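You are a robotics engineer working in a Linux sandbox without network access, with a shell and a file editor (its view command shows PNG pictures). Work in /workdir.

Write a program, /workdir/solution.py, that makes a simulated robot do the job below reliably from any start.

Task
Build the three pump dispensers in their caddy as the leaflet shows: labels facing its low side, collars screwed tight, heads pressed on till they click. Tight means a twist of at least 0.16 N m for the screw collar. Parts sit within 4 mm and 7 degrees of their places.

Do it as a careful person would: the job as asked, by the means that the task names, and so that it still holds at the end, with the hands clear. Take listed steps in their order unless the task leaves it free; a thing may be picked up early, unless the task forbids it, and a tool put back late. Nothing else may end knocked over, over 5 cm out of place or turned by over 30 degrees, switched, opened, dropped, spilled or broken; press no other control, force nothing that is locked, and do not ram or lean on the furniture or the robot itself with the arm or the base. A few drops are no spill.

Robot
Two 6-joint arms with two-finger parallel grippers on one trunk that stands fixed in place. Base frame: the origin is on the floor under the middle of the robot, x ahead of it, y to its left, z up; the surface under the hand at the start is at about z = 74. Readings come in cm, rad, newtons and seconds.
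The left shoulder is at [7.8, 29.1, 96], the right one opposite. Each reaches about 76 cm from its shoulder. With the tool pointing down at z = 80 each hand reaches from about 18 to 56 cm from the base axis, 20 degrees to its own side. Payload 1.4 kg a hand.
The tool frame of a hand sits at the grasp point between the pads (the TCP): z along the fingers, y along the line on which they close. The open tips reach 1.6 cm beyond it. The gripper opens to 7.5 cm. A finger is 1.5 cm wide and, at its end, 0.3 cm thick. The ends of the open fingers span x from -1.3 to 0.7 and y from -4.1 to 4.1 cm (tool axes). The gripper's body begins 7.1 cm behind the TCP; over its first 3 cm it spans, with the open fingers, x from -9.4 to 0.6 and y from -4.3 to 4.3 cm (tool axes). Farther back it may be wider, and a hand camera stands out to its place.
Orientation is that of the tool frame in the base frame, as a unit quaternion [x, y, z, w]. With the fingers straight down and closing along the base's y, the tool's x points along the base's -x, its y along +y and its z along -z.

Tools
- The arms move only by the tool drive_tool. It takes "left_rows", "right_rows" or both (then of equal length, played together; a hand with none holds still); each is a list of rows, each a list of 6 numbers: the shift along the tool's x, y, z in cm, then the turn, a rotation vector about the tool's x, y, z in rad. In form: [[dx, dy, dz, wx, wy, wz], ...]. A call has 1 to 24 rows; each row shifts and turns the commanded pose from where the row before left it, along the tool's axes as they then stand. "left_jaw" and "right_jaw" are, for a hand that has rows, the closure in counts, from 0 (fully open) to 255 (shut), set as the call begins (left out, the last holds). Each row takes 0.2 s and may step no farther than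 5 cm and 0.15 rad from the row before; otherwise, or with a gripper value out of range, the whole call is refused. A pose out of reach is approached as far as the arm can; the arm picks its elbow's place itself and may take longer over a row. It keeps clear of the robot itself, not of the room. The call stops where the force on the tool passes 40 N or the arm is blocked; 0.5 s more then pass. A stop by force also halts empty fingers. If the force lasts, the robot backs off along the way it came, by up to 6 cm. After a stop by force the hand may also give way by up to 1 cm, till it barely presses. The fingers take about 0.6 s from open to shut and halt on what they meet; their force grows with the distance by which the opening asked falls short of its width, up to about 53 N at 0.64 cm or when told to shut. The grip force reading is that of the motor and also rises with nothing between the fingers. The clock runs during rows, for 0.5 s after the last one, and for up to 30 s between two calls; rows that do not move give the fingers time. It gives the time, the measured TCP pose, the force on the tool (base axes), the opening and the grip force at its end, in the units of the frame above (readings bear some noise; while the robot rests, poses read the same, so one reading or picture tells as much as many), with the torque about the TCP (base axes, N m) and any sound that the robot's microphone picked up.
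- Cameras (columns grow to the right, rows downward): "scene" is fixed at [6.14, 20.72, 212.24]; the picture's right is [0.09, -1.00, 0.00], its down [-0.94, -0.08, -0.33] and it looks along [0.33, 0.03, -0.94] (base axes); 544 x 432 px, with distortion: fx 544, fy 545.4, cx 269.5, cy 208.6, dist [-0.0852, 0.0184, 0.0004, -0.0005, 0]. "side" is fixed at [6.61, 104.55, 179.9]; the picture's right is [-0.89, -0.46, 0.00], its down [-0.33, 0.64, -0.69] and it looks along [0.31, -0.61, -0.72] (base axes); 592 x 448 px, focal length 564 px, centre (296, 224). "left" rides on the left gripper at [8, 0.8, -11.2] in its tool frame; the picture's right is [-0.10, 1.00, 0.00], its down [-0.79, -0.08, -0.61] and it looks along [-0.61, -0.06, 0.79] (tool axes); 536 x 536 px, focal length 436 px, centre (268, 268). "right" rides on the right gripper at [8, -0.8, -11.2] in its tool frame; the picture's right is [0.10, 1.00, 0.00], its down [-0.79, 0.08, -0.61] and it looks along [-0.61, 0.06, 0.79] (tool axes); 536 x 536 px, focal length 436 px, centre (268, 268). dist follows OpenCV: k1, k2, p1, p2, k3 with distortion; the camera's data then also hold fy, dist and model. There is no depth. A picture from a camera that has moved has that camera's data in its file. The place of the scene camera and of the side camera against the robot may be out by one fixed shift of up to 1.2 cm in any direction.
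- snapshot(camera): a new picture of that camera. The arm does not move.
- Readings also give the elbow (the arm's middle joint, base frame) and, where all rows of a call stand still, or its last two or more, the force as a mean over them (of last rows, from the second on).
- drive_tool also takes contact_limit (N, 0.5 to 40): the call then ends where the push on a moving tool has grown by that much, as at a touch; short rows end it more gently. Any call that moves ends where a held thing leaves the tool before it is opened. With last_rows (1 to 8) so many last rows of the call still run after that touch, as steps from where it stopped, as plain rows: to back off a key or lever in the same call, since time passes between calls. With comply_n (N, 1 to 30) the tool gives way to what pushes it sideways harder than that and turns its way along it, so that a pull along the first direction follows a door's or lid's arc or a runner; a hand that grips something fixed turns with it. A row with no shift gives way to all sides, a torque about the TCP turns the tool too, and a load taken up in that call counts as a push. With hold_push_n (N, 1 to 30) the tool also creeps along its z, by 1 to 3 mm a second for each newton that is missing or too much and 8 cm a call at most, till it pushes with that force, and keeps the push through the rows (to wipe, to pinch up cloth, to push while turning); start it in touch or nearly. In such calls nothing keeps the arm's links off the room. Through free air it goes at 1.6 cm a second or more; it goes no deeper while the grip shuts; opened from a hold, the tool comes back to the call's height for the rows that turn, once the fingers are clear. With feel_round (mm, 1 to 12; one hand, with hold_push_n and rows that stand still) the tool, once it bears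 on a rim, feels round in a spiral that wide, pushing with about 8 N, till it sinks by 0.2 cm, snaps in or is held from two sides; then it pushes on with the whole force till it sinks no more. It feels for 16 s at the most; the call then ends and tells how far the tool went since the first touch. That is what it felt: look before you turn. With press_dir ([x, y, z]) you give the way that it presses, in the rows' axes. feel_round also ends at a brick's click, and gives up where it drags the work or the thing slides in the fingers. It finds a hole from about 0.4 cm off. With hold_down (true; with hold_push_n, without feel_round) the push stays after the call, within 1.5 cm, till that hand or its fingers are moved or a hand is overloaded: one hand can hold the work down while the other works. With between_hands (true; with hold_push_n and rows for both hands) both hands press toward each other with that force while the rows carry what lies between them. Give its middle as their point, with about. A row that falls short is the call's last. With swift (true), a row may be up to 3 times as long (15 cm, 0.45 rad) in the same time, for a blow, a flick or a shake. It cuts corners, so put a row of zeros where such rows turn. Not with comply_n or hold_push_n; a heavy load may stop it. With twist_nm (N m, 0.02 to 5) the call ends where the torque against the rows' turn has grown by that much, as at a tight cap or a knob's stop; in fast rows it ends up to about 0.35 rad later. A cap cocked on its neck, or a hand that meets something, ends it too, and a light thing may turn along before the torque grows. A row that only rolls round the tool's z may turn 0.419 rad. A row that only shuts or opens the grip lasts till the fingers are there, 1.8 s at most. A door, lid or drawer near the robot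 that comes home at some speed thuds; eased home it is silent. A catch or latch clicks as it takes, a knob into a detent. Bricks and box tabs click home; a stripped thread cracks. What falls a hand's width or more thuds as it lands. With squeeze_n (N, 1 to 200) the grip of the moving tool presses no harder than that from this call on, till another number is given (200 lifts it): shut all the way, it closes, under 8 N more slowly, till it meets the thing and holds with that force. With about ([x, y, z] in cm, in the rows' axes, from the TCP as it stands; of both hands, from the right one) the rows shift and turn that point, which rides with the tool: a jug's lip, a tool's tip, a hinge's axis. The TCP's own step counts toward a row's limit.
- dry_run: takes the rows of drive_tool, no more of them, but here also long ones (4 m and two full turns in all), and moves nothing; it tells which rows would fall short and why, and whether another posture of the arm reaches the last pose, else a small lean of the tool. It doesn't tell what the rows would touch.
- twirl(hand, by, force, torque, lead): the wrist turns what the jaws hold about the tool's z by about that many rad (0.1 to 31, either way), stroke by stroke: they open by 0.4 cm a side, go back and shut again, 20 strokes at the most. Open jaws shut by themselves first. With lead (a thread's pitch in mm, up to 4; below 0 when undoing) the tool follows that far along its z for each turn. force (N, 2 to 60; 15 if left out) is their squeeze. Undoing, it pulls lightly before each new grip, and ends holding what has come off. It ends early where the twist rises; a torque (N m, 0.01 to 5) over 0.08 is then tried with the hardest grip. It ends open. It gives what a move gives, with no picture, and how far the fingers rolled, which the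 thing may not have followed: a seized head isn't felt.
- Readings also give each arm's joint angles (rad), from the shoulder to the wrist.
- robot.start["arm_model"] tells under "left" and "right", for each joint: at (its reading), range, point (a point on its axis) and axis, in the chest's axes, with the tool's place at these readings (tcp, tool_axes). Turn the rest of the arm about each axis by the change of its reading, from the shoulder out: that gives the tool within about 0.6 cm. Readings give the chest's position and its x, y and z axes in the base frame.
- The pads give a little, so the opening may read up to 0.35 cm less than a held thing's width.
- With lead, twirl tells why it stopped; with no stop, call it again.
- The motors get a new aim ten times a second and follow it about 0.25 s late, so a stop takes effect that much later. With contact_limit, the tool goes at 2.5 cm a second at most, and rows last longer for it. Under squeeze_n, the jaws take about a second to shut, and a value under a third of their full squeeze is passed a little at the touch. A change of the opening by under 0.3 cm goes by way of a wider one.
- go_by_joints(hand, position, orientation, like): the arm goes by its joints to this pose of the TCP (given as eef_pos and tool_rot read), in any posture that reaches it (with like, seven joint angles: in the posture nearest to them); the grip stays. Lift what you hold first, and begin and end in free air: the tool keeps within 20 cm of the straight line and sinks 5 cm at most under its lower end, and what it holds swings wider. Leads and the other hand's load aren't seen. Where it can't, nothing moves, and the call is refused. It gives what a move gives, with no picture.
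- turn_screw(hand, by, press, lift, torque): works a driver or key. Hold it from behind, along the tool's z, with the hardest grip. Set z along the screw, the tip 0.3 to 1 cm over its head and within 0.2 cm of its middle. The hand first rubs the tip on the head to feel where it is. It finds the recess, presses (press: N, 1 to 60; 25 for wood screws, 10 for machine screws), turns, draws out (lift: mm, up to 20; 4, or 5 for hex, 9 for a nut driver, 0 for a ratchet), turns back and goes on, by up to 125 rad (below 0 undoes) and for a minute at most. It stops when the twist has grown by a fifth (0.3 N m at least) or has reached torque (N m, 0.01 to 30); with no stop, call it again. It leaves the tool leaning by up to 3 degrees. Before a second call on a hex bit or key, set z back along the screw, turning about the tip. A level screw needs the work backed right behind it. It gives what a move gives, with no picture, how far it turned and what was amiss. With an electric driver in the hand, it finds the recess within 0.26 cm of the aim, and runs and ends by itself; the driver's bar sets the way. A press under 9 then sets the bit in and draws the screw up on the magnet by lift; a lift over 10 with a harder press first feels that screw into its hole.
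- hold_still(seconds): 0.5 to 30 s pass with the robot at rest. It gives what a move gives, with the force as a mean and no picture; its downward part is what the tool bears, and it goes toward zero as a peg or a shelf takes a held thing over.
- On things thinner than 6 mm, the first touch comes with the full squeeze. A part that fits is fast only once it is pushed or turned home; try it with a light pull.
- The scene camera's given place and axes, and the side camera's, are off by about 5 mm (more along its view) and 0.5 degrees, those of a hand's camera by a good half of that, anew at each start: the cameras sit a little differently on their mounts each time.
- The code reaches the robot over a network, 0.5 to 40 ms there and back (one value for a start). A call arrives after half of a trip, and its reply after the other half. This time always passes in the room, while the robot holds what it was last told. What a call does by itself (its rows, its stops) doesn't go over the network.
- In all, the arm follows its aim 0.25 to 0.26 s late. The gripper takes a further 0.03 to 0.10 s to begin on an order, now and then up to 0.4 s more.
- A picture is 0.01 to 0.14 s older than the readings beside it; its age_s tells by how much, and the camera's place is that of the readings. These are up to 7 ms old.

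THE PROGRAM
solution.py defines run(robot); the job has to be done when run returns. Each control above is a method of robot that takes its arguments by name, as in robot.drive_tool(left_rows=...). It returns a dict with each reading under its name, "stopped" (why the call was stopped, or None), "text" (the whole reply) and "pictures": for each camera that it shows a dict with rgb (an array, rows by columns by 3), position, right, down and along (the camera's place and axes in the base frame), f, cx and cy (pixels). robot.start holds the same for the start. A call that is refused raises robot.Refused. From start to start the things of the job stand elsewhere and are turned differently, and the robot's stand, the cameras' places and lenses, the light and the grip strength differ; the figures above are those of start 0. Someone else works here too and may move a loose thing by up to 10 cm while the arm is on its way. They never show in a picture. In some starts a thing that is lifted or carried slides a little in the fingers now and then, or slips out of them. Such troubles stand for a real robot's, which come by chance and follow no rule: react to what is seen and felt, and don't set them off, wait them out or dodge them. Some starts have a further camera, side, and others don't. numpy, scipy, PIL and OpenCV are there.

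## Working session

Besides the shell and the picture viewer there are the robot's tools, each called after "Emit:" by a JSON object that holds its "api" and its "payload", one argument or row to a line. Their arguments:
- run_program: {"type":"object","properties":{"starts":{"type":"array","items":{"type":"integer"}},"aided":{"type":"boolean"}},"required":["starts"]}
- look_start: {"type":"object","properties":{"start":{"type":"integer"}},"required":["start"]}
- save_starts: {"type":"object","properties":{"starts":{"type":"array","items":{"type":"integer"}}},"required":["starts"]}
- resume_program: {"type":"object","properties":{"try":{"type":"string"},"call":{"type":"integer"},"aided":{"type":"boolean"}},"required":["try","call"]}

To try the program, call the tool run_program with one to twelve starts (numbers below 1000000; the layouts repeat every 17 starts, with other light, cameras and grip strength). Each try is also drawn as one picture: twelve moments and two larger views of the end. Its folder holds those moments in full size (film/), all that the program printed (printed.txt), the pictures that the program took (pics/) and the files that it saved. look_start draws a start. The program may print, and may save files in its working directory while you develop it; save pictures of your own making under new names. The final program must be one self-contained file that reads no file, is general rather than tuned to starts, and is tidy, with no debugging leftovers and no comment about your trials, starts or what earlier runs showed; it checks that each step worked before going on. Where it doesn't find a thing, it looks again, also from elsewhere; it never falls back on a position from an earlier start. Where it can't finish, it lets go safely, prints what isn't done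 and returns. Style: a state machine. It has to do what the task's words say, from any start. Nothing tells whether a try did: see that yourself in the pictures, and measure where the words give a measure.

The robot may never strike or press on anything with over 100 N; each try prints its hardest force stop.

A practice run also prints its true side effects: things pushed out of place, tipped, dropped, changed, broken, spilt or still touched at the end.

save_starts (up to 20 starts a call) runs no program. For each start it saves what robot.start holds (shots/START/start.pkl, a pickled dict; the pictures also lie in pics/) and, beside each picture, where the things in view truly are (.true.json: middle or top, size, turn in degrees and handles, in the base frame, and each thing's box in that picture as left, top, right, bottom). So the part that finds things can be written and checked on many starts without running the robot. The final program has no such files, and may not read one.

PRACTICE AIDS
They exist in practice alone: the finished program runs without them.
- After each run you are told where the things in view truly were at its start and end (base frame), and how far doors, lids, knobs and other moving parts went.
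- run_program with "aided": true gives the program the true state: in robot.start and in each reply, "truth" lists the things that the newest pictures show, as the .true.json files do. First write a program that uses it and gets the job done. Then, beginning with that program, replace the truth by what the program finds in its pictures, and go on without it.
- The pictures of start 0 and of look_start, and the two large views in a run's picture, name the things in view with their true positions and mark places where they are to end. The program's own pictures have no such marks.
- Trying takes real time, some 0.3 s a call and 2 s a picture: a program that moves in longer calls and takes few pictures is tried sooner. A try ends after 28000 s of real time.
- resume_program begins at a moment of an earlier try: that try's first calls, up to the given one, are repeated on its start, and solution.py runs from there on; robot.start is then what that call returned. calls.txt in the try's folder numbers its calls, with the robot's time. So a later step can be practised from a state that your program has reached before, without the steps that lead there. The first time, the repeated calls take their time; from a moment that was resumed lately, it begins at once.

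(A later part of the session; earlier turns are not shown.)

```bash
cd /workdir; cat src/p7*.py
```

```text
# ------------------------------------------------------------------------------------- plans

class Part(NamedTuple):
    """How a kind of part is held and fitted. Heights are along its own axis."""
    floor: float    # the fingertips stay above this height
    width: float    # width between the fingers
    squeeze: float
    seat: float     # height of its place above the bottom of the bottle
    entry: float    # height above its place at which it may first touch
    snug: float     # height above its place from which it has hardly any play


PARTS = {
    **{colour: Part(10.55, 2.42, 45, 0., 3.2, 0.) for colour in COLOURS},
    'seal': Part(.68, 2.42, 40, 11.4, .85, .85),
    'pump': Part(.45, 1.49, 45, 12.65, 11.2, 3.2),
    'collar': Part(.5, 3.18, 35, 11.6, 5.05, 1.45),
    'head': Part(.45, 2.4, 45, 15.4, 1.3, 1.3),
}
HEADINGS, TILTS = np.meshgrid(np.radians(np.arange(0, 360, 10)), np.radians(np.arange(-180, 180, 5)),
                              indexing='ij')
WIDE, NARROW, HOVER, RAKE_GAP = 2.4, 1.6, 2.5, 1.3
REST = np.array([-2.1, -.05, 1.4, 1.3, 1.57, 0])


class Place(NamedTuple):
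    """Where a part is to be put: a pose on the caddy or a bottle, or on the table (no anchor)."""
    anchor: Thing
    local: np.ndarray
    entry: float

    @property
    def T(self):
        return self.anchor.T @ self.local if self.anchor else self.local


class Plan(NamedTuple):
    """One carry or drag of a part. grip is the pose of the tool in the frame of the part."""
    cost: float
    arm: Arm = None
    part: Thing = None
    grip: np.ndarray = None
    place: Place = None


def cheapest(plans):
    return min([Plan(math.inf), *plans], key=lambda plan: plan.cost)


def grips(kind, headings, tilts):
    """Poses of the tool in the frame of a part."""
    R = tool_axes(headings, tilts)
    tip = .55 * abs(np.cos(tilts)) + .56 * abs(np.sin(tilts))
    height = np.where(abs(tilts) < 2.2, PARTS[kind].floor + tip, SHAPES[kind].height - .45 - tip)
    return pose(R, np.multiply.outer(height, UP) - R @ PAD)


def raised(T, height):
    return shift(height * UP) @ T


def withdrawn(T):
    """The pose from which the hand comes to a grip, and to which it leaves."""
    return raised(T, 1.5) @ shift((0, 0, -4))


def lift_of(part):
    """The rise that frees a part from where it rests."""
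    return PARTS[part.kind].entry + 1.3 if isinstance(part.parent, Thing) else HOVER


def awkwardness(room, poses, opening, allowed=True, margin=.8, loads=()):
    """Cost of each column of tool poses: infinite if one of them is out of reach or not free."""
    hand = hand_balls(opening, loads)
    hand[:, 3] -= ramp(hand[:, 2], -4, -1)
    cost = np.where(allowed & (poses[0][..., 2, 2] < .2), 0., np.inf)
    for T in poses:
        rows = np.isfinite(cost)
        q = room.tool.joints_for(T[rows])
        gaps = room.clearance(q, hand)
        cramped = ramp(np.minimum(q - LOWEST, HIGHEST - q), .35, 0)
        here = (cramped ** 2).sum(1) + 3 * ramp(q[:, 2], .9, .3) ** 2 + 2 * ramp(gaps, 2.5, .1) ** 2
        free = (gaps > margin) & within_limits(q, .06)
        cost[rows] = np.where(free, np.maximum(cost[rows], here), np.inf)
    return cost


def grip_costs(arm, part, T, lift, spare, ignore, allowed=True):
    """Cost of each heading and tilt for a part at T, with room to come, go and lift it."""
    T = T @ grips(part.kind, HEADINGS, TILTS)
    slant, beside = abs(T[..., 2, 1]), abs(np.sin(HEADINGS)) if part.kind == 'head' else 1.
    cost = awkwardness(Room(arm, ignore, False), [T, withdrawn(T), raised(T, lift)],
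                       PARTS[part.kind].width + spare, allowed & (slant < .5) & (beside > .6))
    return cost + 3 * slant + 2.5 * ramp(beside, .95, .6) ** 2


def pick_costs(arm, part):
    """Cost of each grip on a part where it is. One that is in a hand keeps the grip it has."""
    if not isinstance(part.parent, Tool):
        misgiving = part.failures * arm.random.uniform(1, 3, HEADINGS.shape)
        return grip_costs(arm, part, part.T, lift_of(part), WIDE, []) + misgiving
    likeness = np.einsum('htij,ji->ht', tool_axes(HEADINGS, TILTS), part.local()[:3, :3])
    return np.where((likeness == likeness.max()) & (part.parent is arm.tool), 0., np.inf)


def place_costs(arm, part, place, allowed=True):
    """Cost of each grip for putting a part in a place. It's more if the tilt can't be a bit off."""
    cost = grip_costs(arm, part, place.T, place.entry + HOVER, NARROW, [part], allowed)
    if allowed is True:
        cost = cost + 2 * np.isinf(np.roll(cost, 1, 1) + np.roll(cost, -1, 1))
    if place.anchor:
        return cost + 3 * (TILTS - .1) ** 2
    return cost + np.interp(place.T[2, 2], (.4, .5, .98, .99), (8, 30, 30, 0))


def best_carry(arm, part, picks, place, places):
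    """The cheapest grip that serves at the start and at the place, in any turn that looks alike."""
    count = len(HEADINGS)
    turns = [0] if part.kind == 'head' else [0, count // 2] if part.kind in COLOURS else range(count)
    costs = np.array([picks + np.roll(places, -k, 0) for k in turns])
    k, *grip = np.unravel_index(costs.argmin(), costs.shape)
    return Plan(costs.min(), arm, part, grips(part.kind, HEADINGS[tuple(grip)], TILTS[tuple(grip)]),
                place._replace(local=place.local @ standing((0, 0, 0), HEADINGS[turns[k], 0])))


def on_table(world, points, border):
    """Which points lie within a border round the span of all places where something has stood."""
    known = np.array(world.footprints + [(35, -10), (45, 40)] * (border > 10))
    return np.all((points[:, :2] > known.min(0) - border) & (points[:, :2] < known.max(0) + border), 1)


def table_spots(world, step, border):
    x, y = grid(np.arange(-20, 90, step), np.arange(-100, 110, step))
    spots = np.c_[x, y, 0 * x + TABLE]
    reach = np.min([norm(spots - base_of(sign), axis=1) for sign in SIDES.values()], 0)
    return spots[on_table(world, spots, border) & (reach < 88)]


def room_round(world, points, ignore):
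    """Distance from points to the nearest thing."""
    return np.min([piece.distance(apply(inverse(thing.T), points))
                   for thing in [*world.things, world.trunk] if thing.located and thing is not ignore
                   for piece in thing.shape.blocks], 0)


def rack_places(world):
    """The free holes of the rack."""
    rack, pumps = world.one('rack'), [pump for pump in world.all('pump') if pump.located]
    holes = [Place(rack, shift((x, 0, RACK_TOP)), PARTS['pump'].entry) for x in RACK_HOLES]
    return [hole for hole in holes if rack.located
            and not any(pump.parent is rack and gap(pump.T, hole.T)[0] < 3 for pump in pumps)]


def relay_places(world, part, goal):
    """Poses on free spots of the table, or in the rack, where a part can wait for a better grip."""
    spots, shape = table_spots(world, 2., 0), part.shape
    free = room_round(world, spots + 1.5 * UP, part) - shape.radius
    reach = np.array([norm((spots - base_of(sign))[:, :2], axis=1) for sign in SIDES.values()])
    detour = norm(spots - part.p, axis=1) + norm(spots - goal.T[:3, 3], axis=1)
    merit = np.minimum(free, 9) - abs(reach - 38).min(0) / 4 - detour / 25 - 1e3 * (free < 2.5)
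    chosen = []
    for shared in (0, 1) * 3:
        k = (merit - shared * reach.max(0) / 2).argmax()
        chosen += [spots[k]] * bool(merit[k] > -500)
        merit = merit - 1e3 * (norm(spots - spots[k], axis=1) < 9)
    lying = part.kind == 'pump' or part.T[2, 2] < -.5
    falls = [fall for fall in shape.falls if fall[2, 2] > -.5] if lying else [EYE]
    if part.kind == 'pump' and isinstance(part.parent, Tool):
        falls += [turn(1, 1.), turn(1, .5)]
    yaws = np.arange(0, 2 * math.pi if lying or shape.period else .1, math.pi / 6)
    places = [Place(None, shape.resting(spot, yaw, fall), .5)
              for spot in chosen for fall in falls for yaw in yaws]
    return places + (rack_places(world) if part.kind == 'pump' else [])


def plan_relay(arms, part, picks, goal, places):
    """Puts a part down so that it can be fitted from there, or else so that it leans less."""
    plans = []
    for place in relay_places(arms[0].world, part, goal):
        carry = cheapest(best_carry(arm, part, picks[arm], place,
                                    place_costs(arm, part, place, np.isfinite(picks[arm]).any(0)))
                         for arm in arms if np.isfinite(picks[arm]).any())
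        if carry.arm:
            onward = cheapest(
                best_carry(arm, part, grip_costs(arm, part, place.T, place.entry + 2, WIDE, [part],
                                                 np.isfinite(places[arm]).any(0)), goal, places[arm])
                for arm in arms if np.isfinite(places[arm]).any()).cost
            if place.T[2, 2] > part.T[2, 2] + .3 or isinstance(part.parent, Tool):
                onward = min(onward, 20)
            plans.append(carry._replace(cost=carry.cost + onward + 3))
    return cheapest(plans)


@contextlib.contextmanager
def filled(caddy):
    """Lets the caddy take up the room that it will need when the dispensers are built."""
    empty, caddy.shape = caddy.shape, FULL_CADDY
    try:
        yield
    finally:
        caddy.shape = empty


def plan_aside(arms, part):
    """Takes a part to a spot where it's easy to get at, even when the caddy is full."""
    world, picks = arms[0].world, {arm: pick_costs(arm, part) for arm in arms}
    with filled(world.one('caddy')):
        return cheapest(best_carry(arm, part, picks[arm], place,
                                   place_costs(arm, part, place, np.isfinite(picks[arm]).any(0)))
                        for place in relay_places(world, part, world.one('caddy'))
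                        for arm in arms if np.isfinite(picks[arm]).any())


def trouble(arms, part, move=0 * UP):
    """Cost of the tenth best grip on a part, or on the part after a move."""
    return np.sort([grip_costs(arm, part, shift(move) @ part.T, HOVER, WIDE, [part])
                    for arm in arms], axis=None)[9]


def drag_moves(arms, part):
    """Free straight ways that bring a part nearer to where it's easy to grip, and what is left."""
    world, ways = arms[0].world, turn(2, np.arange(0, 6.2, .2))[..., 0]
    moves = np.vstack([length * ways for length in (4, 7, 10, 14, 18, 23)])
    shares = np.linspace(0, 1.1, 12)[:, None]
    rooms = np.array([room_round(world, part.middle + shares * move, part) for move in moves])
    free = rooms.min(1) > np.minimum(part.shape.radius + .5, rooms[:, 0] - .3)
    moves = moves[free & on_table(world, part.middle + moves, 6)]
    costs = np.array([3 * trouble(arms, part, move) for move in moves])
    now, *left = [np.min(costs + norm(moves - move, axis=1), initial=np.inf)
                  for move in (0 * UP, *moves)]
    return [(move, cost) for move, cost in zip(moves, left) if cost < now - 2]


def flank_starts(part):
    """Poses in which the flank of the shut fingers lies on a part's top edge.

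    Gives them with the ways in which they pull, their leeway to pull askew, and their costs. The
    fingers reach over the part and bear on its far edge, so that it can't tip.
    """
    top = apply(part.T, part.shape.middle * (1, 0, 1))
    top[2] = apply(part.T, part.shape.points)[:, 2].max()
    R = tool_axes(*grid(np.arange(0, 6.28, .09), np.arange(.14, 1.3, .05), np.arange(-2.2, 2.3, .1)))
    lower = np.c_[np.ones(len(R)), -np.sign(R[:, 2, 1]), np.ones(len(R))]
    normals = (R @ (lower * (0, .985, .17))[..., None])[..., 0]
    ways, down = normals * (1, 1, 0) / norm(normals[:, :2], axis=1)[:, None], -normals[:, 2]
    edge = top - ways * PARTS[part.kind].width / 2
    costs = 2 * (ways * R[..., 0]).sum(1) ** 2 + 2 * ramp(down, .5, .1)
    return (pose(R, edge - (R @ (lower * FLANK)[..., None])[..., 0]), ways,
            .07 + .25 * ramp(down, .6, .85) * (part.kind != 'seal'),
            np.where((down > .1) & (down < .97), costs, np.inf))


def rake_starts(part):
    """The same for a pump whose tube stands beside a part, to push it where fingers can't."""
    headings, sides, leans, spins = grid(np.arange(0, 6.2, .2), np.arange(0, 6.2, .79),
                                         (.05, .25, .45, .65), np.arange(0, 6.2, .3))
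    R = turn(2, sides) @ turn(1, leans) @ turn(2, spins + .04 * sides - sides)
    ways, middle = turn(2, headings)[..., 0], apply(part.T, part.shape.middle * (1, 0, 1))
    tips = middle - ways * (PARTS[part.kind].width / 2 + RAKE_GAP) - R[..., 2]
    tips[:, 2] = middle[2] - .25 * (middle[2] - TABLE)
    free = np.min([piece.distance(apply(inverse(part.T), tips + UP * height))
                   for piece in part.shape.pieces for height in (0, .8)], 0) > .9
    return pose(R, tips - PUMP_TIP * R[..., 2]), ways, .01, np.where(free, 2 * leans ** 2, np.inf)


def plan_drag(arm, part, moves, pump=None):
    """Draws a part along the table with the fingers, or with a pump that lies so in the hand.

    The plan's grip is the pose of the hand, or of the pump, against the part's position.
    """
    probes, ways, leeway, costs = flank_starts(part) if pump is None else rake_starts(part)
    starts, hand = probes, dict(opening=0, margin=.15)
    if pump is not None:
        starts = probes @ inverse(pump)
        hand = dict(opening=PARTS['pump'].width, margin=1., loads=[(SHAPES['pump'], pump)])
    room, plans = Room(arm, [part], False), []
    useful = np.any([1 - ways @ move / norm(move) < leeway for move, _ in moves], 0)
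    costs = costs + awkwardness(room, [starts, raised(starts, 2), raised(starts, 4)],
                                allowed=useful & np.isfinite(costs), **hand)
    costs += part.failures * arm.random.uniform(0, 1, len(costs))
    for move, left in moves:
        askew = (1 - ways @ move / norm(move)) / leeway
        total = np.where(askew < 1, costs + 2 * askew, np.inf)
        rows = np.argsort(total)[:min(150, np.isfinite(total).sum())]
        if len(rows):
            poses = [shift(share * move) @ starts[rows] for share in (1, .75, .5, .25)]
            total = total[rows] + awkwardness(room, [*poses, raised(poses[0], 4)], **hand)
            plans.append(Plan(total.min() + left / 2 + norm(move) / 8, arm, part,
                              shift(-part.p) @ probes[rows[total.argmin()]],
                              Place(None, shift(move) @ part.T, 0.)))
    return cheapest(plans)


def plan_borrow(arm, part, moves):
    """Takes a pump out of the rack with the grip that serves best for raking a part."""
    rack, plans = arm.world.one('rack'), []
    holes = {pump: Place(rack, pump.local(), PARTS['pump'].entry) for pump in arm.world.all('pump')
             if pump.located and pump.parent is rack}
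    picks = {pump: pick_costs(arm, pump) + place_costs(arm, pump, hole).min(0) / 2
             for pump, hole in holes.items()}
    for column in np.flatnonzero(abs(TILTS[0] - .7) < .6)[::2] if picks else ():
        pump = min(picks, key=lambda pump: picks[pump][:, column].min())
        row = picks[pump][:, column].argmin()
        if np.isfinite(picks[pump][row, column]):
            grip = grips('pump', HEADINGS[row, column], TILTS[row, column])
            cost = picks[pump][row, column] + plan_drag(arm, part, moves, inverse(grip)).cost
            plans.append(Plan(cost, arm, pump, grip, holes[pump]))
    return cheapest(plans)


def plan_fetch(arms, part):
    """Brings a part that is hard to grip to an easier spot, by the surest means at hand."""
    holder = next((arm for arm in arms if arm.load), None)
    plan = Plan(math.inf) if holder else plan_aside(arms, part)
    moves = drag_moves(arms, part) if plan.cost > 4 and trouble(arms, part) > 3 else []
    if not moves:
        return plan
    if holder:
        return plan_drag(holder, part, moves, holder.load.local())
    plan = cheapest([plan, *(plan_drag(arm, part, moves) for arm in arms)])
    if plan.cost < 5:
        return plan
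    return cheapest([plan, *(plan_borrow(arm, part, moves) for arm in arms)])


def plan_nudge(arm, bottle, short):
    """Sets a bottle nearer with fingers that fall short of their usual grip on its neck."""
    way = (arm.tool.base.p - bottle.p) * (1, 1, 0)
    T, nearer = (shift(length * way / norm(way)) @ bottle.T for length in (short, 6))
    if room_round(arm.world, apply(nearer, [UP, 9 * UP]), bottle).min() < 4:
        return Plan(math.inf)
    costs = sum(grip_costs(arm, bottle, at, HOVER, WIDE, [bottle]) for at in (T, nearer))
    k = np.unravel_index(costs.argmin(), costs.shape)
    return Plan(costs[k] + 8 * short, arm, bottle,
                inverse(bottle.T) @ T @ grips(bottle.kind, HEADINGS[k], TILTS[k]),
                Place(None, nearer, .5))


class Strokes(NamedTuple):
    """The tilt of the hand that screws a collar, and the headings between which it can turn."""
    cost: float
    arm: Arm
    tilt: float
    first: float
    last: float


def plan_strokes(arm, collar):
    """The longest free sweep of a hand round a collar, clockwise from its first heading."""
    T = standing(collar.p) @ grips('collar', HEADINGS, TILTS)
    costs = awkwardness(Room(arm, [collar], False), [T, raised(T, -.6)], PARTS['collar'].width + NARROW,
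                        abs(TILTS) < 1.3)
    leaves = np.isfinite(awkwardness(Room(arm, [collar], False), [withdrawn(T)],
                                     PARTS['collar'].width + NARROW, np.isfinite(costs)))
    best, total, step = Strokes(math.inf, arm, 0., 0., 0.), np.where(leaves, costs, np.inf), HEADINGS[1, 0]
    for count in range(1, 16):
        total = total + np.roll(np.where(leaves, costs, np.inf), count, 0)
        here = total / (count + 1) + 3 * (TILTS - .2) ** 2 + 4 / (count * step)
        k = np.unravel_index(here.argmin(), here.shape)
        if here[k] < best.cost:
            best = Strokes(here[k], arm, TILTS[k], HEADINGS[k], HEADINGS[k] - count * step)
    return best


def viewpoints(arm, room, target, distance, near):
    """Free postures from which the arm's camera shows a point, past its load, with their costs."""
    tool, camera = arm.tool, arm.world.cameras[arm.side].local()
    outward = math.atan2(*(target - base_of(tool.sign))[1::-1])
    turns, tilts, ranges, asides = grid(np.arange(-1.8, 1.9, .3), np.arange(-.7, 1.2, .2),
                                        distance * np.array([1, 1.25, 1.6, 2.1]),
                                        (-.25, .25) if arm.load else (0,))
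    R = tool_axes(outward + turns, tilts)
    rays = np.c_[asides, 0 * asides - .24, np.sqrt(.94 - asides ** 2)]
    rays = (R @ camera[:3, :3] @ rays[..., None])[..., 0]
    eyes = target - ranges[:, None] * rays
    q = tool.joints_for(pose(R, eyes - R @ camera[:3, 3]))
    cost = (ranges / distance + 2 * ramp(rays[:, 2], -.75, -.2)
            + norm((q - tool.q if near is None else 4 * (q - near)) * LEVERS, axis=1) / 150)
    free = room.clearance(q, arm.balls()) > min(3 + 2 * tool.doubt(), FAR - .1)
    free &= (rays[:, 2] < -.15) & within_limits(q, .12)
    return q[free], rays[free], cost[free]


def best_view(arm, points, distance, thing=None, near=None):
    """Cost and posture of the arm's best view of some points, unlike earlier views of that thing.

    The other arm is taken to make way, unless it holds the thing.
    """
    world, best, target = arm.world, (np.inf, None), points.mean(0)
    holder = [arm.other.tool] if thing and thing is arm.other.load else []
    bodies = [body for body in world.bodies(world.cameras[arm.side])
              if body.root() in holder or not isinstance(body.root(), Tool)]
    postures, rays, costs = viewpoints(arm, Room(arm, (), bool(holder)), target, distance, near)
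    costs = costs + 2 * bool(arm.load)
    for eye in thing.viewpoints if thing else ():
        costs = costs + 2 * ramp(rays @ (target - eye) / norm(target - eye), .8, 1)
    if thing and thing.ambiguous:
        costs = costs + ramp(rays[:, 2], -.85, -.97)
    for k in np.argsort(costs)[:60]:
        if costs[k] > best[0]:
            break
        view = arm.view_from(postures[k])
        scenery = Scenery(view, bodies, holder, world.belief.x)
        best = min(best, (costs[k] + 5 * scenery.hides(points, None, thing).mean(), postures[k]),
                   key=lambda offer: offer[0])
    return best
```

```bash
cd /workdir; sed -n 1,370p src/p8*.py
```

```text
# -------------------------------------------------------------------------------------- task

LET_GO, SEATED = spread(.15, .15, .02, .04), spread(.05, .03, .004, .02)
PITCH, THREAD, FREE_RUN = .3, .6, 11.7
SNUG, TIGHT = .09, .27
POCKET_PLAY, RAKE_STROKE = .13, 5.5
PATIENCE = 16


class Job:
    """One part of the leaflet's list and the pocket that it belongs to."""

    def __init__(self, kind, pocket):
        self.kind, self.pocket, self.spec = kind, pocket, PARTS[kind]
        self.part, self.done, self.attempts, self.misfits = None, False, 0, 0
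        self.puzzling, self.turned, self.idle_twists, self.snug_at = False, 0., [], None

    def __str__(self):
        bottle = COLOURS[self.pocket] + ' bottle'
        return bottle if self.kind in COLOURS else '%s of the %s' % (self.kind, bottle)


class Builder:
    """The state machine. Each state is a method that gives the next one."""

    def __init__(self, robot):
        self.world = world = World(robot)
        self.arms = [Arm(world, side) for side in SIDES]
        for arm, other in zip(self.arms, self.arms[::-1]):
            arm.other = other
            arm.read(robot.start)
        self.caddy = world.one('caddy')
        self.jobs = [Job(kind or colour, pocket) for kind in (None, 'seal', 'pump', 'collar', 'head')
                     for pocket, colour in enumerate(COLOURS)]
        self.job = self.plan = self.strokes = self.heading = self.way_out = self.taken = None
        self.wanted = self.unsearched = None
        self.state, self.setbacks, self.gathering = self.begin, 0, True

    def step(self):
        try:
            self.state = self.state()
        except (Setback, self.world.robot.Refused, ValueError, ArithmeticError) as setback:
            print('%s: %s' % (self.job or 'start', setback))
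            self.setbacks += 1
            if self.setbacks == 4 * PATIENCE:
                for job in self.jobs:
                    job.attempts = 2 * PATIENCE
            self.state = self.slipped if isinstance(setback, Slip) else self.recover
            if self.setbacks >= 5 * PATIENCE:
                self.state = self.give_up if self.setbacks == 5 * PATIENCE else None

    @property
    def held(self):
        return next((arm.load for arm in self.arms if arm.load), None)

    # ---- looking

    def rest(self, arm):
        if norm(arm.tool.q - REST) > .2:
            arm.travel(REST)

    def overview(self):
        """Looks through the fixed cameras."""
        for name in self.world.cameras:
            if name not in SIDES:
                self.world.look(name, seek=not all(thing.located for thing in self.world.things))

    def view(self, points, distance, thing=None):
        """Looks at some points with the hand that sees them best. Gives the study, if any."""
        (_, q), arm = min(((best_view(arm, points, distance, thing), arm) for arm in self.arms),
                          key=lambda offer: offer[0][0])
        if q is None:
            return None
        if thing:
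            thing.viewpoints.append(arm.view_from(q).p)
        if Room(arm).clearance(q[None], arm.balls())[0] < FAR - .1:
            self.rest(arm.other)
        try:
            arm.travel(q)
        except Setback:
            self.rest(arm.other)
            arm.travel(q)
        return self.world.look(arm.side, seek=not all(t.located for t in self.world.things))

    def examine(self, thing):
        """Looks at a thing from new sides until it is clear how it stands, or that it's gone."""
        misses = 0
        for _ in range(5):
            points = apply(thing.T, thing.shape.points[::1 + len(thing.shape.points) // 40])
            study = self.view(points, 24 + thing.shape.radius, thing)
            if study and thing in study.clear and not thing.ambiguous:
                return
            misses += bool(study and thing in study.missing)
            if misses == 2:
                self.world.lose(thing)
            if not thing.located:
                break
        raise Setback('got no clear view of the %s' % thing.kind)

    def has_moved(self, arm, thing):
        """Looks with a hand's camera. Tells if a thing isn't where it was."""
        before = thing.T
        study = self.world.look(arm.side)
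        distance, angle = gap(before, thing.T)
        return thing in study.missing or not thing.located or distance > 2 or angle > .4

    def loose_parts(self):
        return [t for t in self.world.all(self.job.kind) if t.located and not t.fitted]

    def begin(self):
        pictures = self.world.robot.start['pictures']
        for name in sorted(pictures):
            self.world.look(name, pictures[name], seek=name not in SIDES)
        return self.survey

    def survey(self):
        for arm in self.arms:
            self.rest(arm)
        self.overview()
        for thing in (self.caddy, self.world.one('rack'), *map(self.world.one, COLOURS)):
            if thing.located and (thing.ambiguous or thing.kind == 'rack'):
                self.examine(thing)
        return self.choose

    def seek(self, thing):
        """Starts a search where a thing was last seen from close by, or else next to the robot."""
        spots = table_spots(self.world, 5., 16)
        hint = thing.p if thing.confirmed else (25, 20, TABLE)
        self.wanted, self.unsearched = thing, spots[np.argsort(norm((spots - hint)[:, :2], axis=1))]
        self.world.tumbled.update([thing.kind] * bool(self.job.attempts > 1))
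        return self.search

    def search(self):
        """Goes over the table with the hands' cameras."""
        spots = self.unsearched
        if self.wanted.located:
            return self.choose
        if not len(spots):
            self.job.attempts += PATIENCE // 4
            raise Setback('found no %s' % self.wanted.kind)
        self.unsearched = spots[1:]
        study = self.view(spots[norm(spots - spots[0], axis=1) < 9] + UP, 30)
        if study:
            seen = ~study.scenery(study.bodies).hides(spots + UP, None)
            seen &= study.view.inside(study.view.project(spots), 30) & (study.view.depth(spots) < 60)
            self.unsearched = spots[~seen & (norm(spots - spots[0], axis=1) > 6)]
        return self.search

    # ---- planning

    def pending(self):
        """The first job that is still to do, unless an earlier one of its bottle has failed."""
        failed = {job.pocket for job in self.jobs if not job.done and job.attempts >= PATIENCE}
        return next((job for job in self.jobs if not job.done and job.pocket not in failed), None)

    def goal(self, kind):
        """Where a part of this kind belongs in the pocket of the job."""
        pocket, spec = self.job.pocket, PARTS[kind]
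        if kind in COLOURS:
            return Place(self.caddy, shift((POCKETS[pocket], 0, CADDY_FLOOR)), spec.entry)
        bottle = self.world.one(COLOURS[pocket])
        yaw = yaw_of(self.caddy.T) - yaw_of(bottle.T)
        return Place(bottle, standing(spec.seat * UP, yaw), spec.entry)

    def misplacement(self, part):
        """A part's pose in the frame of its place, in the nearest turn that looks alike."""
        error = inverse(self.goal(part.kind).T) @ part.T
        period = {'head': 2 * math.pi}.get(part.kind, math.pi if part.kind in COLOURS else 1e-6)
        return error @ standing((0, 0, 0), wrap(yaw_of(error), period) - yaw_of(error))

    def sits(self, part):
        error = self.misplacement(part)
        return (not part.doubted and not isinstance(part.parent, Tool) and norm(error[:2, 3]) < .33
                and abs(error[2, 3]) < .35 and lean_of(error) < .1 and abs(yaw_of(error)) < .085)

    def choose(self):
        held = self.held
        if held and held.fitted and self.job.attempts < PATIENCE + 3:
            self.job.attempts += 1
            return self.align
        self.job = job = self.pending()
        if job and self.gathering and (not held or held.kind == 'pump'):
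            return self.gather
        if held and not (job and job.kind == held.kind):
            return self.put_aside
        if not job:
            return self.finish
        job.attempts += 1
        if job.part and job.part.fitted:
            return self.take_collar if job.kind == 'collar' else self.trim
        job.part = None
        if not held:
            self.overview()
        parts = [held] if held else self.loose_parts()
        if not self.caddy.located or not parts:
            return self.seek(min(self.caddy, *self.world.all(job.kind), key=lambda t: t.located))
        unclear = [t for t in (self.caddy, *parts) if t is not held and (t.ambiguous or t.doubted)]
        if unclear:
            self.examine(unclear[0])
            return self.choose
        for part in parts:
            if job.kind != 'head' and self.sits(part):
                return self.accept(part)
        self.plan = self.best_plan(parts)
        if not self.plan.arm:
            self.gathering = not held
            for part in parts:
                part.doubted = not held
            raise Setback('no hand can take it')
        return self.align if held else self.approach

    def best_plan(self, parts):
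        """Fits a part directly if that is easy enough, else by way of another place."""
        arms, job, goal = self.arms, self.job, self.goal(self.job.kind)
        places = {arm: place_costs(arm, parts[0], goal) for arm in arms}
        picks = {part: {arm: pick_costs(arm, part) for arm in arms} for part in parts}
        plan = cheapest(best_carry(arm, part, picks[part][arm], goal, places[arm])
                        for arm in arms for part in parts)
        if self.held and job.misfits % 6 == 5:
            plan = plan._replace(cost=plan.cost + 30)
        if plan.cost > 7:
            plan = cheapest([plan, *(plan_relay(arms, part, picks[part], goal, places) for part in parts)])
        if not plan.arm and job.kind in COLOURS and not parts[0].parent:
            plan = cheapest(plan_nudge(arm, parts[0], short) for arm in arms for short in (.5, .8, 1.1))
        return plan

    def gather(self):
        """Brings forward the small parts that would be hard to grip beside the full caddy."""
        small = [t for t in self.world.things if t.kind in ('seal', 'collar', 'head')
                 and t.root() is t and t.errands < PATIENCE]
        with filled(self.caddy):
            parts = [t for t in small if not t.located or trouble(self.arms, t) > 3]
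        for part in sorted(parts, key=lambda t: t.located and trouble(self.arms, t)):
            if not part.located:
                part.errands += PATIENCE // 2
                return self.seek(part)
            if part.doubted or part.ambiguous or not part.confirmed:
                part.errands += .5
                self.examine(part)
                return self.choose
            self.plan = plan_fetch(self.arms, part)
            part.errands += 1 if self.plan.arm or self.held else 4
            if self.plan.arm:
                return self.approach
        self.gathering = bool(self.held)
        return self.put_aside if self.held else self.choose

    def put_aside(self):
        part, self.plan = self.held, plan_aside(self.arms, self.held)
        if not self.plan.arm:
            raise Setback('found no place to put the %s down' % part.kind)
        return self.align

    # ---- fetching

    def reach(self, arm, part, hover, opening):
        """Brings a hand to a pose near a part. Tells if the part is still there."""
        self.rest(arm.other)
        if not arm.load:
            arm.jaws(opening)
        arm.travel(arm.postures(hover))
        part.loosen(spread(.05, 0, 0, .01))
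        return not self.has_moved(arm, part)

    def preview(self, arm, points, hover):
        """Turns the hand's camera on points that it won't show from a pose. Tells if it did."""
        posture = arm.postures(hover)
        view = arm.view_from(posture)
        if view.inside(view.project(points)).all():
            return False
        _, posture = best_view(arm, points, 18, near=posture)
        if posture is not None:
            arm.travel(posture)
        return posture is not None

    def close_in(self, arm, part, grip):
        """Lines the open hand up with a grip by sight, and moves onto it."""
        near = grip @ shift((0, 0, -1.5))
        self.way_out = arm, withdrawn(part.T @ grip)
        arm.glide(part.T @ near)
        arm.settle(part.T @ near, PAD, spread(.3, .5, .03, .05), 2)
        if self.has_moved(arm, part):
            raise Setback('the %s is no longer where it was' % part.kind)
        arm.glide(part.T @ grip, .7)
        arm.settle(part.T @ grip, PAD, spread(.15, .14, .025, .05), 5)

    def pinch(self, arm, part):
        spec = PARTS[part.kind]
        arm.jaws(0, spec.squeeze)
        if not .6 * spec.width < arm.tool.opening < spec.width + .6:
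            part.doubted = True
            raise Setback('the fingers did not close on the %s' % part.kind)

    def approach(self):
        _, arm, part, grip, place = self.plan
        part.failures += 1
        if place.entry:
            there = self.reach(arm, part, withdrawn(part.T @ grip), PARTS[part.kind].width + WIDE)
            return self.grasp if there else self.choose
        self.rest(arm.other)
        if not arm.load:
            arm.jaws(0)
        if self.preview(arm, apply(part.T, ring(1, 2)[::5]), self.beside(4)) and self.has_moved(arm, part):
            return self.choose
        return self.drag if self.reach(arm, part, self.beside(4), 0) else self.choose

    def grasp(self):
        _, arm, part, grip, place = self.plan
        tool, lift = arm.tool, lift_of(part)
        if part.kind == 'seal' and part.parent:
            grip = raised(grip, .3)
        self.close_in(arm, part, grip)
        self.pinch(arm, part)
        self.taken = part, Place(part.parent, part.local(), lift)
        self.world.take(part, tool, grip)
        part.failures -= 1
        self.leave(arm, raised(tool.T, lift))
        self.world.look(arm.side)
        return self.choose if self.gathering and part.kind == 'pump' else self.align

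    def beside(self, height):
        """The tool's pose at a height over the start of a drag."""
        _, arm, part, grip, _ = self.plan
        return shift(part.p + height * UP) @ grip @ (inverse(arm.load.local()) if arm.load else np.eye(4))

    def drag(self):
        """Draws a part with the fingers, or pushes it by a short stroke with a pump's tube."""
        _, arm, part, _, place = self.plan
        tool, before, move, pump = arm.tool, part.p, place.T[:3, 3] - part.p, arm.load
        point = apply(pump.local(), PUMP_TIP * UP) if pump else PAD
        self.way_out = arm, self.beside(4)
        for height, slack in ((2, .4), (1, .2)):
            arm.glide(self.beside(height))
            arm.settle(self.beside(height), point, spread(slack, .4, .06, .1), 3)
            if self.has_moved(arm, part):
                raise Setback('the %s is no longer where it was' % part.kind)
        start, slack = self.beside(0), (RAKE_GAP - .3) * bool(pump) * move / norm(move)
        if pump:
            move = move * min(1, RAKE_STROKE / norm(move)) + slack
            arm.glide(start)
            arm.settle(start, point, spread(.15, .2, .06, .1), 4)
        pull = arm.postures(shift(np.linspace(0, 1, 18)[:, None] * move) @ start)
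        arm.work([*arm.line(start, .4), *(pull + arm.strain(apply(start, PAD), 0 if pump else 2))])
        moved = apply(tool.T, point) - apply(start, point) - slack
        part.put(None, shift(moved * (1, 1, 0)) @ part.T, ON_TABLE)
        part.doubted, part.votes, part.viewpoints = True, 0., []
        self.world.tumbled.add(part.kind)
        self.leave(arm, raised(tool.T, 4))
        self.examine(part)
        part.failures -= int(norm(part.p - before) > 2)
        return self.choose

    def leave(self, arm, way_out):
        self.way_out = arm, way_out
        arm.glide(way_out, 1.2)
        self.way_out = None

    # ---- fitting

    @property
    def spec(self):
        return PARTS[self.plan.part.kind]

    @property
    def foot(self):
        """The lowest point of the part's axis, in the frame of the hand that holds it."""
        return apply(self.plan.part.local(), self.plan.part.shape.bottom * UP)
```

```bash
cd /workdir; sed -n 371,720p src/p8*.py
```

```text
    def carried_to(self, height):
        """The tool's pose that puts the part in the hand at a height over its place."""
        return raised(self.plan.place.T, height) @ inverse(self.plan.part.local())

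    def offset(self):
        """How far the foot of the part is beside its place, and how far above it."""
        part, place = self.plan.part, self.plan.place
        error = apply(part.T, part.shape.bottom * UP) - apply(place.T, part.shape.bottom * UP)
        return norm(error[:2]), error[2]

    def guess(self, play):
        """A shift to another side after each misfit, in case the sight is out by about the play."""
        angle = 2.4 * self.job.misfits
        return shift(play * (self.job.misfits > 1) * np.array([math.cos(angle), math.sin(angle), 0]))

    def line_up(self, goal, leeway, tries):
        """Brings the foot of the part to a goal, and the part upright."""
        slack = spread(.08, .15, .02, .025 if self.plan.part.shape.period else .3)
        self.plan.arm.settle(goal, self.foot, leeway * slack, tries)

    def lower(self, height, push=0., sweep=0.):
        """Lowers the part to a height over its place, and pushes if it is held up.

        Then it turns the part by sweep, as far as there is room, and back again.
        """
        _, arm, part, _, place = self.plan
        goal, strain, axis = self.carried_to(height), arm.strain(part.p, push), place.T[:3, 3]
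        path = list(arm.line(goal, .4))
        path += [path[-1] + share * strain for share in (.3, .6, 1) if push]
        if sweep:
            poses = standing(axis, sweep * np.array([1, 2, 3, 2, 1]) / 3) @ shift(-axis) @ goal
            free = np.isfinite(awkwardness(Room(arm, [part], False), [poses], arm.tool.opening))
            path += [*(arm.tool.joints_for(poses[free]) + strain), path[-1]]
        arm.work(path)

    def misfit(self, reason):
        self.job.misfits += 1
        self.job.puzzling = True
        return Setback(reason)

    def place_has_moved(self):
        _, arm, _, _, place = self.plan
        self.caddy.loosen(spread(.08, 0, 0, .004))
        if place.anchor is not self.caddy:
            place.anchor.loosen(spread(.05, 0, 0, .02))
        self.caddy.doubted = self.has_moved(arm, place.anchor)
        return self.caddy.doubted

    def align(self):
        """Carries the part over its place. It looks at that first if it can't from above it."""
        _, arm, _, _, place = self.plan
        self.rest(arm.other)
        hover = self.carried_to(place.entry + HOVER)
        if not place.anchor:
            arm.travel(arm.postures(hover))
            self.world.look(arm.side, seek=True)
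            return self.set_down
        marks = apply(place.anchor.T, ring(9.5, 2.5)[::5])
        if place.anchor is not self.caddy and self.preview(arm, marks, hover) and self.place_has_moved():
            return self.choose
        arm.travel(arm.postures(self.carried_to(place.entry + HOVER)))
        if self.place_has_moved():
            return self.choose
        self.way_out = arm, self.carried_to(place.entry + HOVER)
        arm.glide(self.carried_to(place.entry + .8), .8)
        self.world.look(arm.side)
        return self.inspect if self.job.puzzling else self.thread

    def inspect(self):
        """After a misfit, the free hand's camera shows the part and its place from another side."""
        _, arm, part, _, _ = self.plan
        self.job.puzzling = False
        part.viewpoints = [self.world.cameras[arm.side].p]
        _, posture = best_view(arm.other, apply(part.T, ring(part.shape.bottom, 1.2)[::5]), 22, part)
        if posture is not None:
            arm.other.travel(posture)
            part.unsettle(1, 1)
            self.world.look(arm.other.side)
            self.rest(arm.other)
        return self.thread

    def thread(self):
        """Leads the part down the stretch where it has play."""
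        arm, (*_, entry, snug) = self.plan.arm, self.spec
        if entry > snug:
            self.line_up(self.guess(.3) @ self.carried_to(entry + .5), 1.5, 4)
            for height in sorted({max(entry - 3, snug + .8), snug + .8}, reverse=True):
                self.lower(height)
                self.world.look(arm.side)
                beside, above = self.offset()
                if beside > .9 or above > min(height + 2, entry - .7):
                    raise self.misfit('it missed its way in')
        return self.centre

    def centre(self):
        """Lines the part up closely, just over where its play ends."""
        snug = self.spec.snug
        self.line_up(self.guess(.1) @ self.carried_to(snug + .3), 1.5, 3)
        self.world.look(self.plan.arm.side)
        self.line_up(self.guess(.1) @ self.carried_to(snug), 1, 3 if snug else 5)
        return self.work_in if snug else self.release

    def work_in(self):
        """Sinks the part into its place. Turning it to and fro eases it past a rim."""
        head = self.plan.part.kind == 'head'
        self.plan.arm.sounds = ''
        for push, sweep in ((0, 0), (1, .3), (1.5, -.3), (3, .3), (4, -.3)):
            self.lower(0, push, sweep)
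            if self.offset()[1] < (.95 if head else .38):
                return self.press if head else self.release
        raise self.misfit('it caught on the rim')

    def press(self):
        """Pushes a head onto its stem, harder and harder, until it clicks."""
        arm = self.plan.arm
        for push in range(8, 33, 4):
            self.lower(np.clip(self.offset()[1], 0, .8), push)
            if 'snap' in arm.sounds or 'click' in arm.sounds:
                return self.release
        raise self.misfit('it did not click')

    def set_down(self):
        self.way_out = self.plan.arm, self.plan.arm.tool.T
        self.lower(0, 2)
        if self.offset()[1] < -.7:
            raise Setback('the table is not where it should be')
        return self.release

    def release(self):
        _, arm, part, _, place = self.plan
        arm.relax()
        if place.anchor:
            part.attach(place.anchor, LET_GO)
            part.anchor[2, 3] = place.local[2, 3]
            place.anchor.loosen(spread(0, 0, 0, .04 * (part.kind == 'head')))
            self.world.let_go = part
        else:
            part.put(None, shift((part.p - place.T[:3, 3]) * (1, 1, 0)) @ place.T,
                     ON_TABLE * .3 if place.T[2, 2] > .99 else FALLEN)
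            self.world.tumbled.update([part.kind] * bool(place.T[2, 2] < .99))
        part.doubted, part.viewpoints = True, []
        for head in {part, self.job.part} & {*self.world.all('head')}:
            head.votes = 0.
        self.way_out = arm, withdrawn(arm.tool.T)
        arm.jaws(arm.tool.opening + NARROW)
        self.leave(arm, withdrawn(arm.tool.T))
        self.world.look(arm.side)
        if place.anchor and place.anchor.kind != 'rack':
            return self.verify
        self.job.misfits = 0
        return self.choose

    def verify(self):
        """Checks by sight that the part sits in its place. A head that has clicked stays on."""
        part = self.plan.part
        if part.kind == 'head':
            self.job.part, part.fitted = part, True
        for thing in (part, self.job.part or part):
            if thing.doubted or thing.ambiguous:
                self.examine(thing)
        if not self.sits(part) and part.kind != 'head':
            raise self.misfit('the %s does not sit in its place' % part.kind)
        return self.accept(part)

    def accept(self, part):
        job, place = self.job, self.goal(part.kind)
        beside = self.misplacement(part)[:3, 3] * (1, 1, 0) * (part.kind in COLOURS)
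        yaw = yaw_of(inverse(place.T) @ part.T)
        part.put(place.anchor, place.local @ standing(beside, yaw), SEATED)
        part.fitted, job.part, job.done = True, job.part or part, part.kind != 'collar'
        if job.kind == 'head':
            job.done = max(map(abs, self.askew())) < .065 + .003 * job.attempts
        self.world.let_go, job.misfits = None, 0
        self.gathering = job.kind not in ('collar', 'head')
        return self.choose

    # ---- screwing

    def round_collar(self, heading):
        return standing(self.job.part.p) @ grips('collar', heading, self.strokes.tilt + 0 * heading)

    def hand_heading(self):
        T = self.strokes.arm.tool.T
        return self.heading + wrap(math.atan2(-T[0, 1], T[1, 1]) - self.heading)

    def take_collar(self):
        collar = self.job.part
        self.strokes = strokes = min((plan_strokes(arm, collar) for arm in self.arms),
                                     key=lambda plan: plan.cost)
        if math.isinf(strokes.cost):
            raise Setback('no hand can turn it')
        grip = inverse(collar.T) @ self.round_collar(strokes.first)
        self.plan = Plan(strokes.cost, strokes.arm, collar, grip)
        if not self.reach(strokes.arm, collar, withdrawn(collar.T @ grip), self.job.spec.width + NARROW):
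            self.examine(collar)
            return self.choose
        self.close_in(strokes.arm, collar, grip)
        self.pinch(strokes.arm, collar)
        self.heading = strokes.first
        return self.screw

    def swing_back(self):
        """Lets go of the collar and takes it again at the start of the stroke."""
        collar, (_, arm, _, first, _) = self.job.part, self.strokes
        arm.relax()
        arm.jaws(self.job.spec.width + NARROW)
        headings = np.linspace(self.heading, first, 2 + int((first - self.heading) / .13))
        arm.follow(arm.postures(self.round_collar(headings[1:])))
        collar.parent.loosen(spread(.05, 0, 0, .06))
        self.caddy.loosen(spread(.1, 0, 0, .01))
        self.world.look(arm.side)
        arm.settle(self.round_collar(first), PAD, spread(.17, .17, .035, .2), 4)
        self.pinch(arm, collar)
        self.heading = first
        return self.screw

    def screw(self):
        """Turns the collar briskly while it runs free, and then by small steps until it's tight.

        Toward the end the hand presses down, so that the caddy doesn't turn along.
        """
        job, (_, arm, _, first, last) = self.job, self.strokes
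        collar, room = job.part, self.heading - last
        brisk = job.turned < FREE_RUN - .15 and job.snug_at is None
        if room < .03 or not brisk and job.turned < FREE_RUN + .1 and room < min(1.4, first - last - .3):
            return self.swing_back
        step = min(room, FREE_RUN - job.turned if brisk else .14 if job.snug_at is None else .05)
        headings = np.linspace(self.heading, self.heading - step, 2 + int(step / .14))[1:]
        path = arm.postures(self.round_collar(headings)) + arm.strain(collar.p, 3 if brisk else 13)
        before = self.hand_heading()
        stopped = arm.work(path, **({'twist_nm': .25} if brisk else {}))
        self.heading -= step
        job.turned += before - self.hand_heading()
        if stopped:
            self.heading = self.hand_heading()
        collar.anchor[2, 3] = job.spec.seat - min(PITCH * job.turned / (2 * math.pi), THREAD)
        self.way_out = arm, withdrawn(arm.tool.T)
        twist = arm.reply[arm.side + '_moment'][2]
        rise = twist - np.median(job.idle_twists[-3:] or [.05])
        if rise < SNUG or brisk and not stopped:
            job.idle_twists += [twist] * (job.snug_at is None)
        elif job.snug_at is None:
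            job.snug_at = job.turned
        if rise > TIGHT and not brisk:
            return self.square
        if job.turned > (2 * FREE_RUN if job.snug_at is None else job.snug_at + 1):
            job.snug_at, job.turned = None, FREE_RUN
            raise Setback('it turns without getting tight')
        return self.screw

    # ---- setting straight

    def askew(self):
        """By how much the job's head and its bottle are turned from the caddy's low side."""
        return [yaw_of(self.misplacement(thing)) for thing in (self.job.part, self.job.part.parent)]

    def trim(self):
        """Turns a head on its stem until it points the way of the label.

        The bottle goes along until it meets the walls of its pocket.
        """
        head = self.job.part
        if head.doubted or head.ambiguous:
            self.examine(head)
            return self.accept(head)
        bottle, (nozzle, label) = head.parent, self.askew()
        end = -math.copysign(POCKET_PLAY, nozzle - label) if abs(nozzle - label) > .04 else label
        angle = np.clip(end - nozzle, -.7, .7) * (end != label)
        costs = np.array([sum(grip_costs(arm, head, head.T @ standing((0, 0, 0), yaw), 1, NARROW, [head])
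                              for yaw in (0, angle)) + 3 * (TILTS - .1) ** 2 for arm in self.arms])
        if np.isinf(costs.min()):
            raise Setback('no hand can turn it')
        side, *k = np.unravel_index(costs.argmin(), costs.shape)
        arm, grip = self.arms[side], grips('head', HEADINGS[tuple(k)], TILTS[tuple(k)])
        self.plan = Plan(costs.min(), arm, head, grip)
        if not self.reach(arm, head, withdrawn(head.T @ grip), self.job.spec.width + NARROW):
            return self.choose
        self.close_in(arm, head, grip)
        self.pinch(arm, head)
        before, yaws = arm.tool.T, np.linspace(0, angle, 9)
        arm.work(arm.postures(standing(head.p, yaws) @ shift(-head.p) @ before))
        bottle.spin(end - label)
        head.spin(yaw_of(arm.tool.T @ inverse(before)) - end + label, .1)
        return self.square

    def square(self):
        """The bottle went along as far as its pocket lets it: it is put back by its top."""
        arm, bottle = self.plan.arm, self.job.part.parent
        arm.relax()
        self.caddy.loosen(spread(.3, 0, 0, .03))
        bottle.loosen(spread(.15, 0, .01, .1))
        self.world.look(arm.side)
        place = self.goal(bottle.kind)
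        turned = yaw_of(inverse(place.T) @ bottle.T) - yaw_of(self.misplacement(bottle))
        self.plan = Plan(0, arm, bottle, None, place._replace(local=place.local @ standing((0, 0, 0), turned)))
        self.taken = bottle, self.plan.place
        bottle.attach(arm.tool, IN_HAND)
        self.way_out = arm, self.carried_to(place.entry + HOVER)
        return self.centre

    # ---- setbacks and the end

    def slipped(self):
        """A part that slips out over its place, or where it was taken, has most likely dropped in."""
        (part, origin), goal = self.taken, self.plan.place
        foot = part.shape.bottom * UP
        for place in (goal, origin) if self.plan.part is part and goal else (origin,):
            beside = apply(part.T, foot) - apply(place.T, foot)
            if not part.located and norm(beside[:2]) < 1.5 and beside[2] < place.entry + 4:
                part.put(place.anchor, place.local, LET_GO if place.anchor else ON_TABLE)
                part.doubted, self.world.let_go = True, part
        return self.recover

    def recover(self):
        """Takes a hand out of a tight spot. It lets go of anything that it isn't carrying."""
        if self.way_out:
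            (arm, way_out), self.way_out = self.way_out, None
            arm.relax()
            if not arm.load and arm.tool.opening > .6:
                arm.jaws(max(arm.tool.opening, self.spec.width + NARROW))
            arm.glide(way_out, 1.)
        return self.choose

    def give_up(self):
        """Lowers what is still in a hand until it rests on something, and lets go."""
        for arm in self.arms:
            if arm.load:
                height = apply(arm.load.T, arm.load.shape.points)[:, 2].min() - TABLE
                arm.work(arm.line(raised(arm.tool.T, -height), 1.), contact_limit=8)
                arm.jaws(arm.tool.opening + WIDE)
                arm.load.attach(None, FALLEN)
                arm.glide(withdrawn(arm.tool.T))
        return self.finish

    def finish(self):
        for arm in self.arms:
            self.rest(arm)
        return None

    def report(self):
        undone = [str(job) for job in self.jobs if not job.done]
        print('Not done: %s.' % ', '.join(undone) if undone else 'All three dispensers are built.')


def run(robot):
    builder = Builder(robot)
    while builder.state:
        builder.step()
    builder.report()
```

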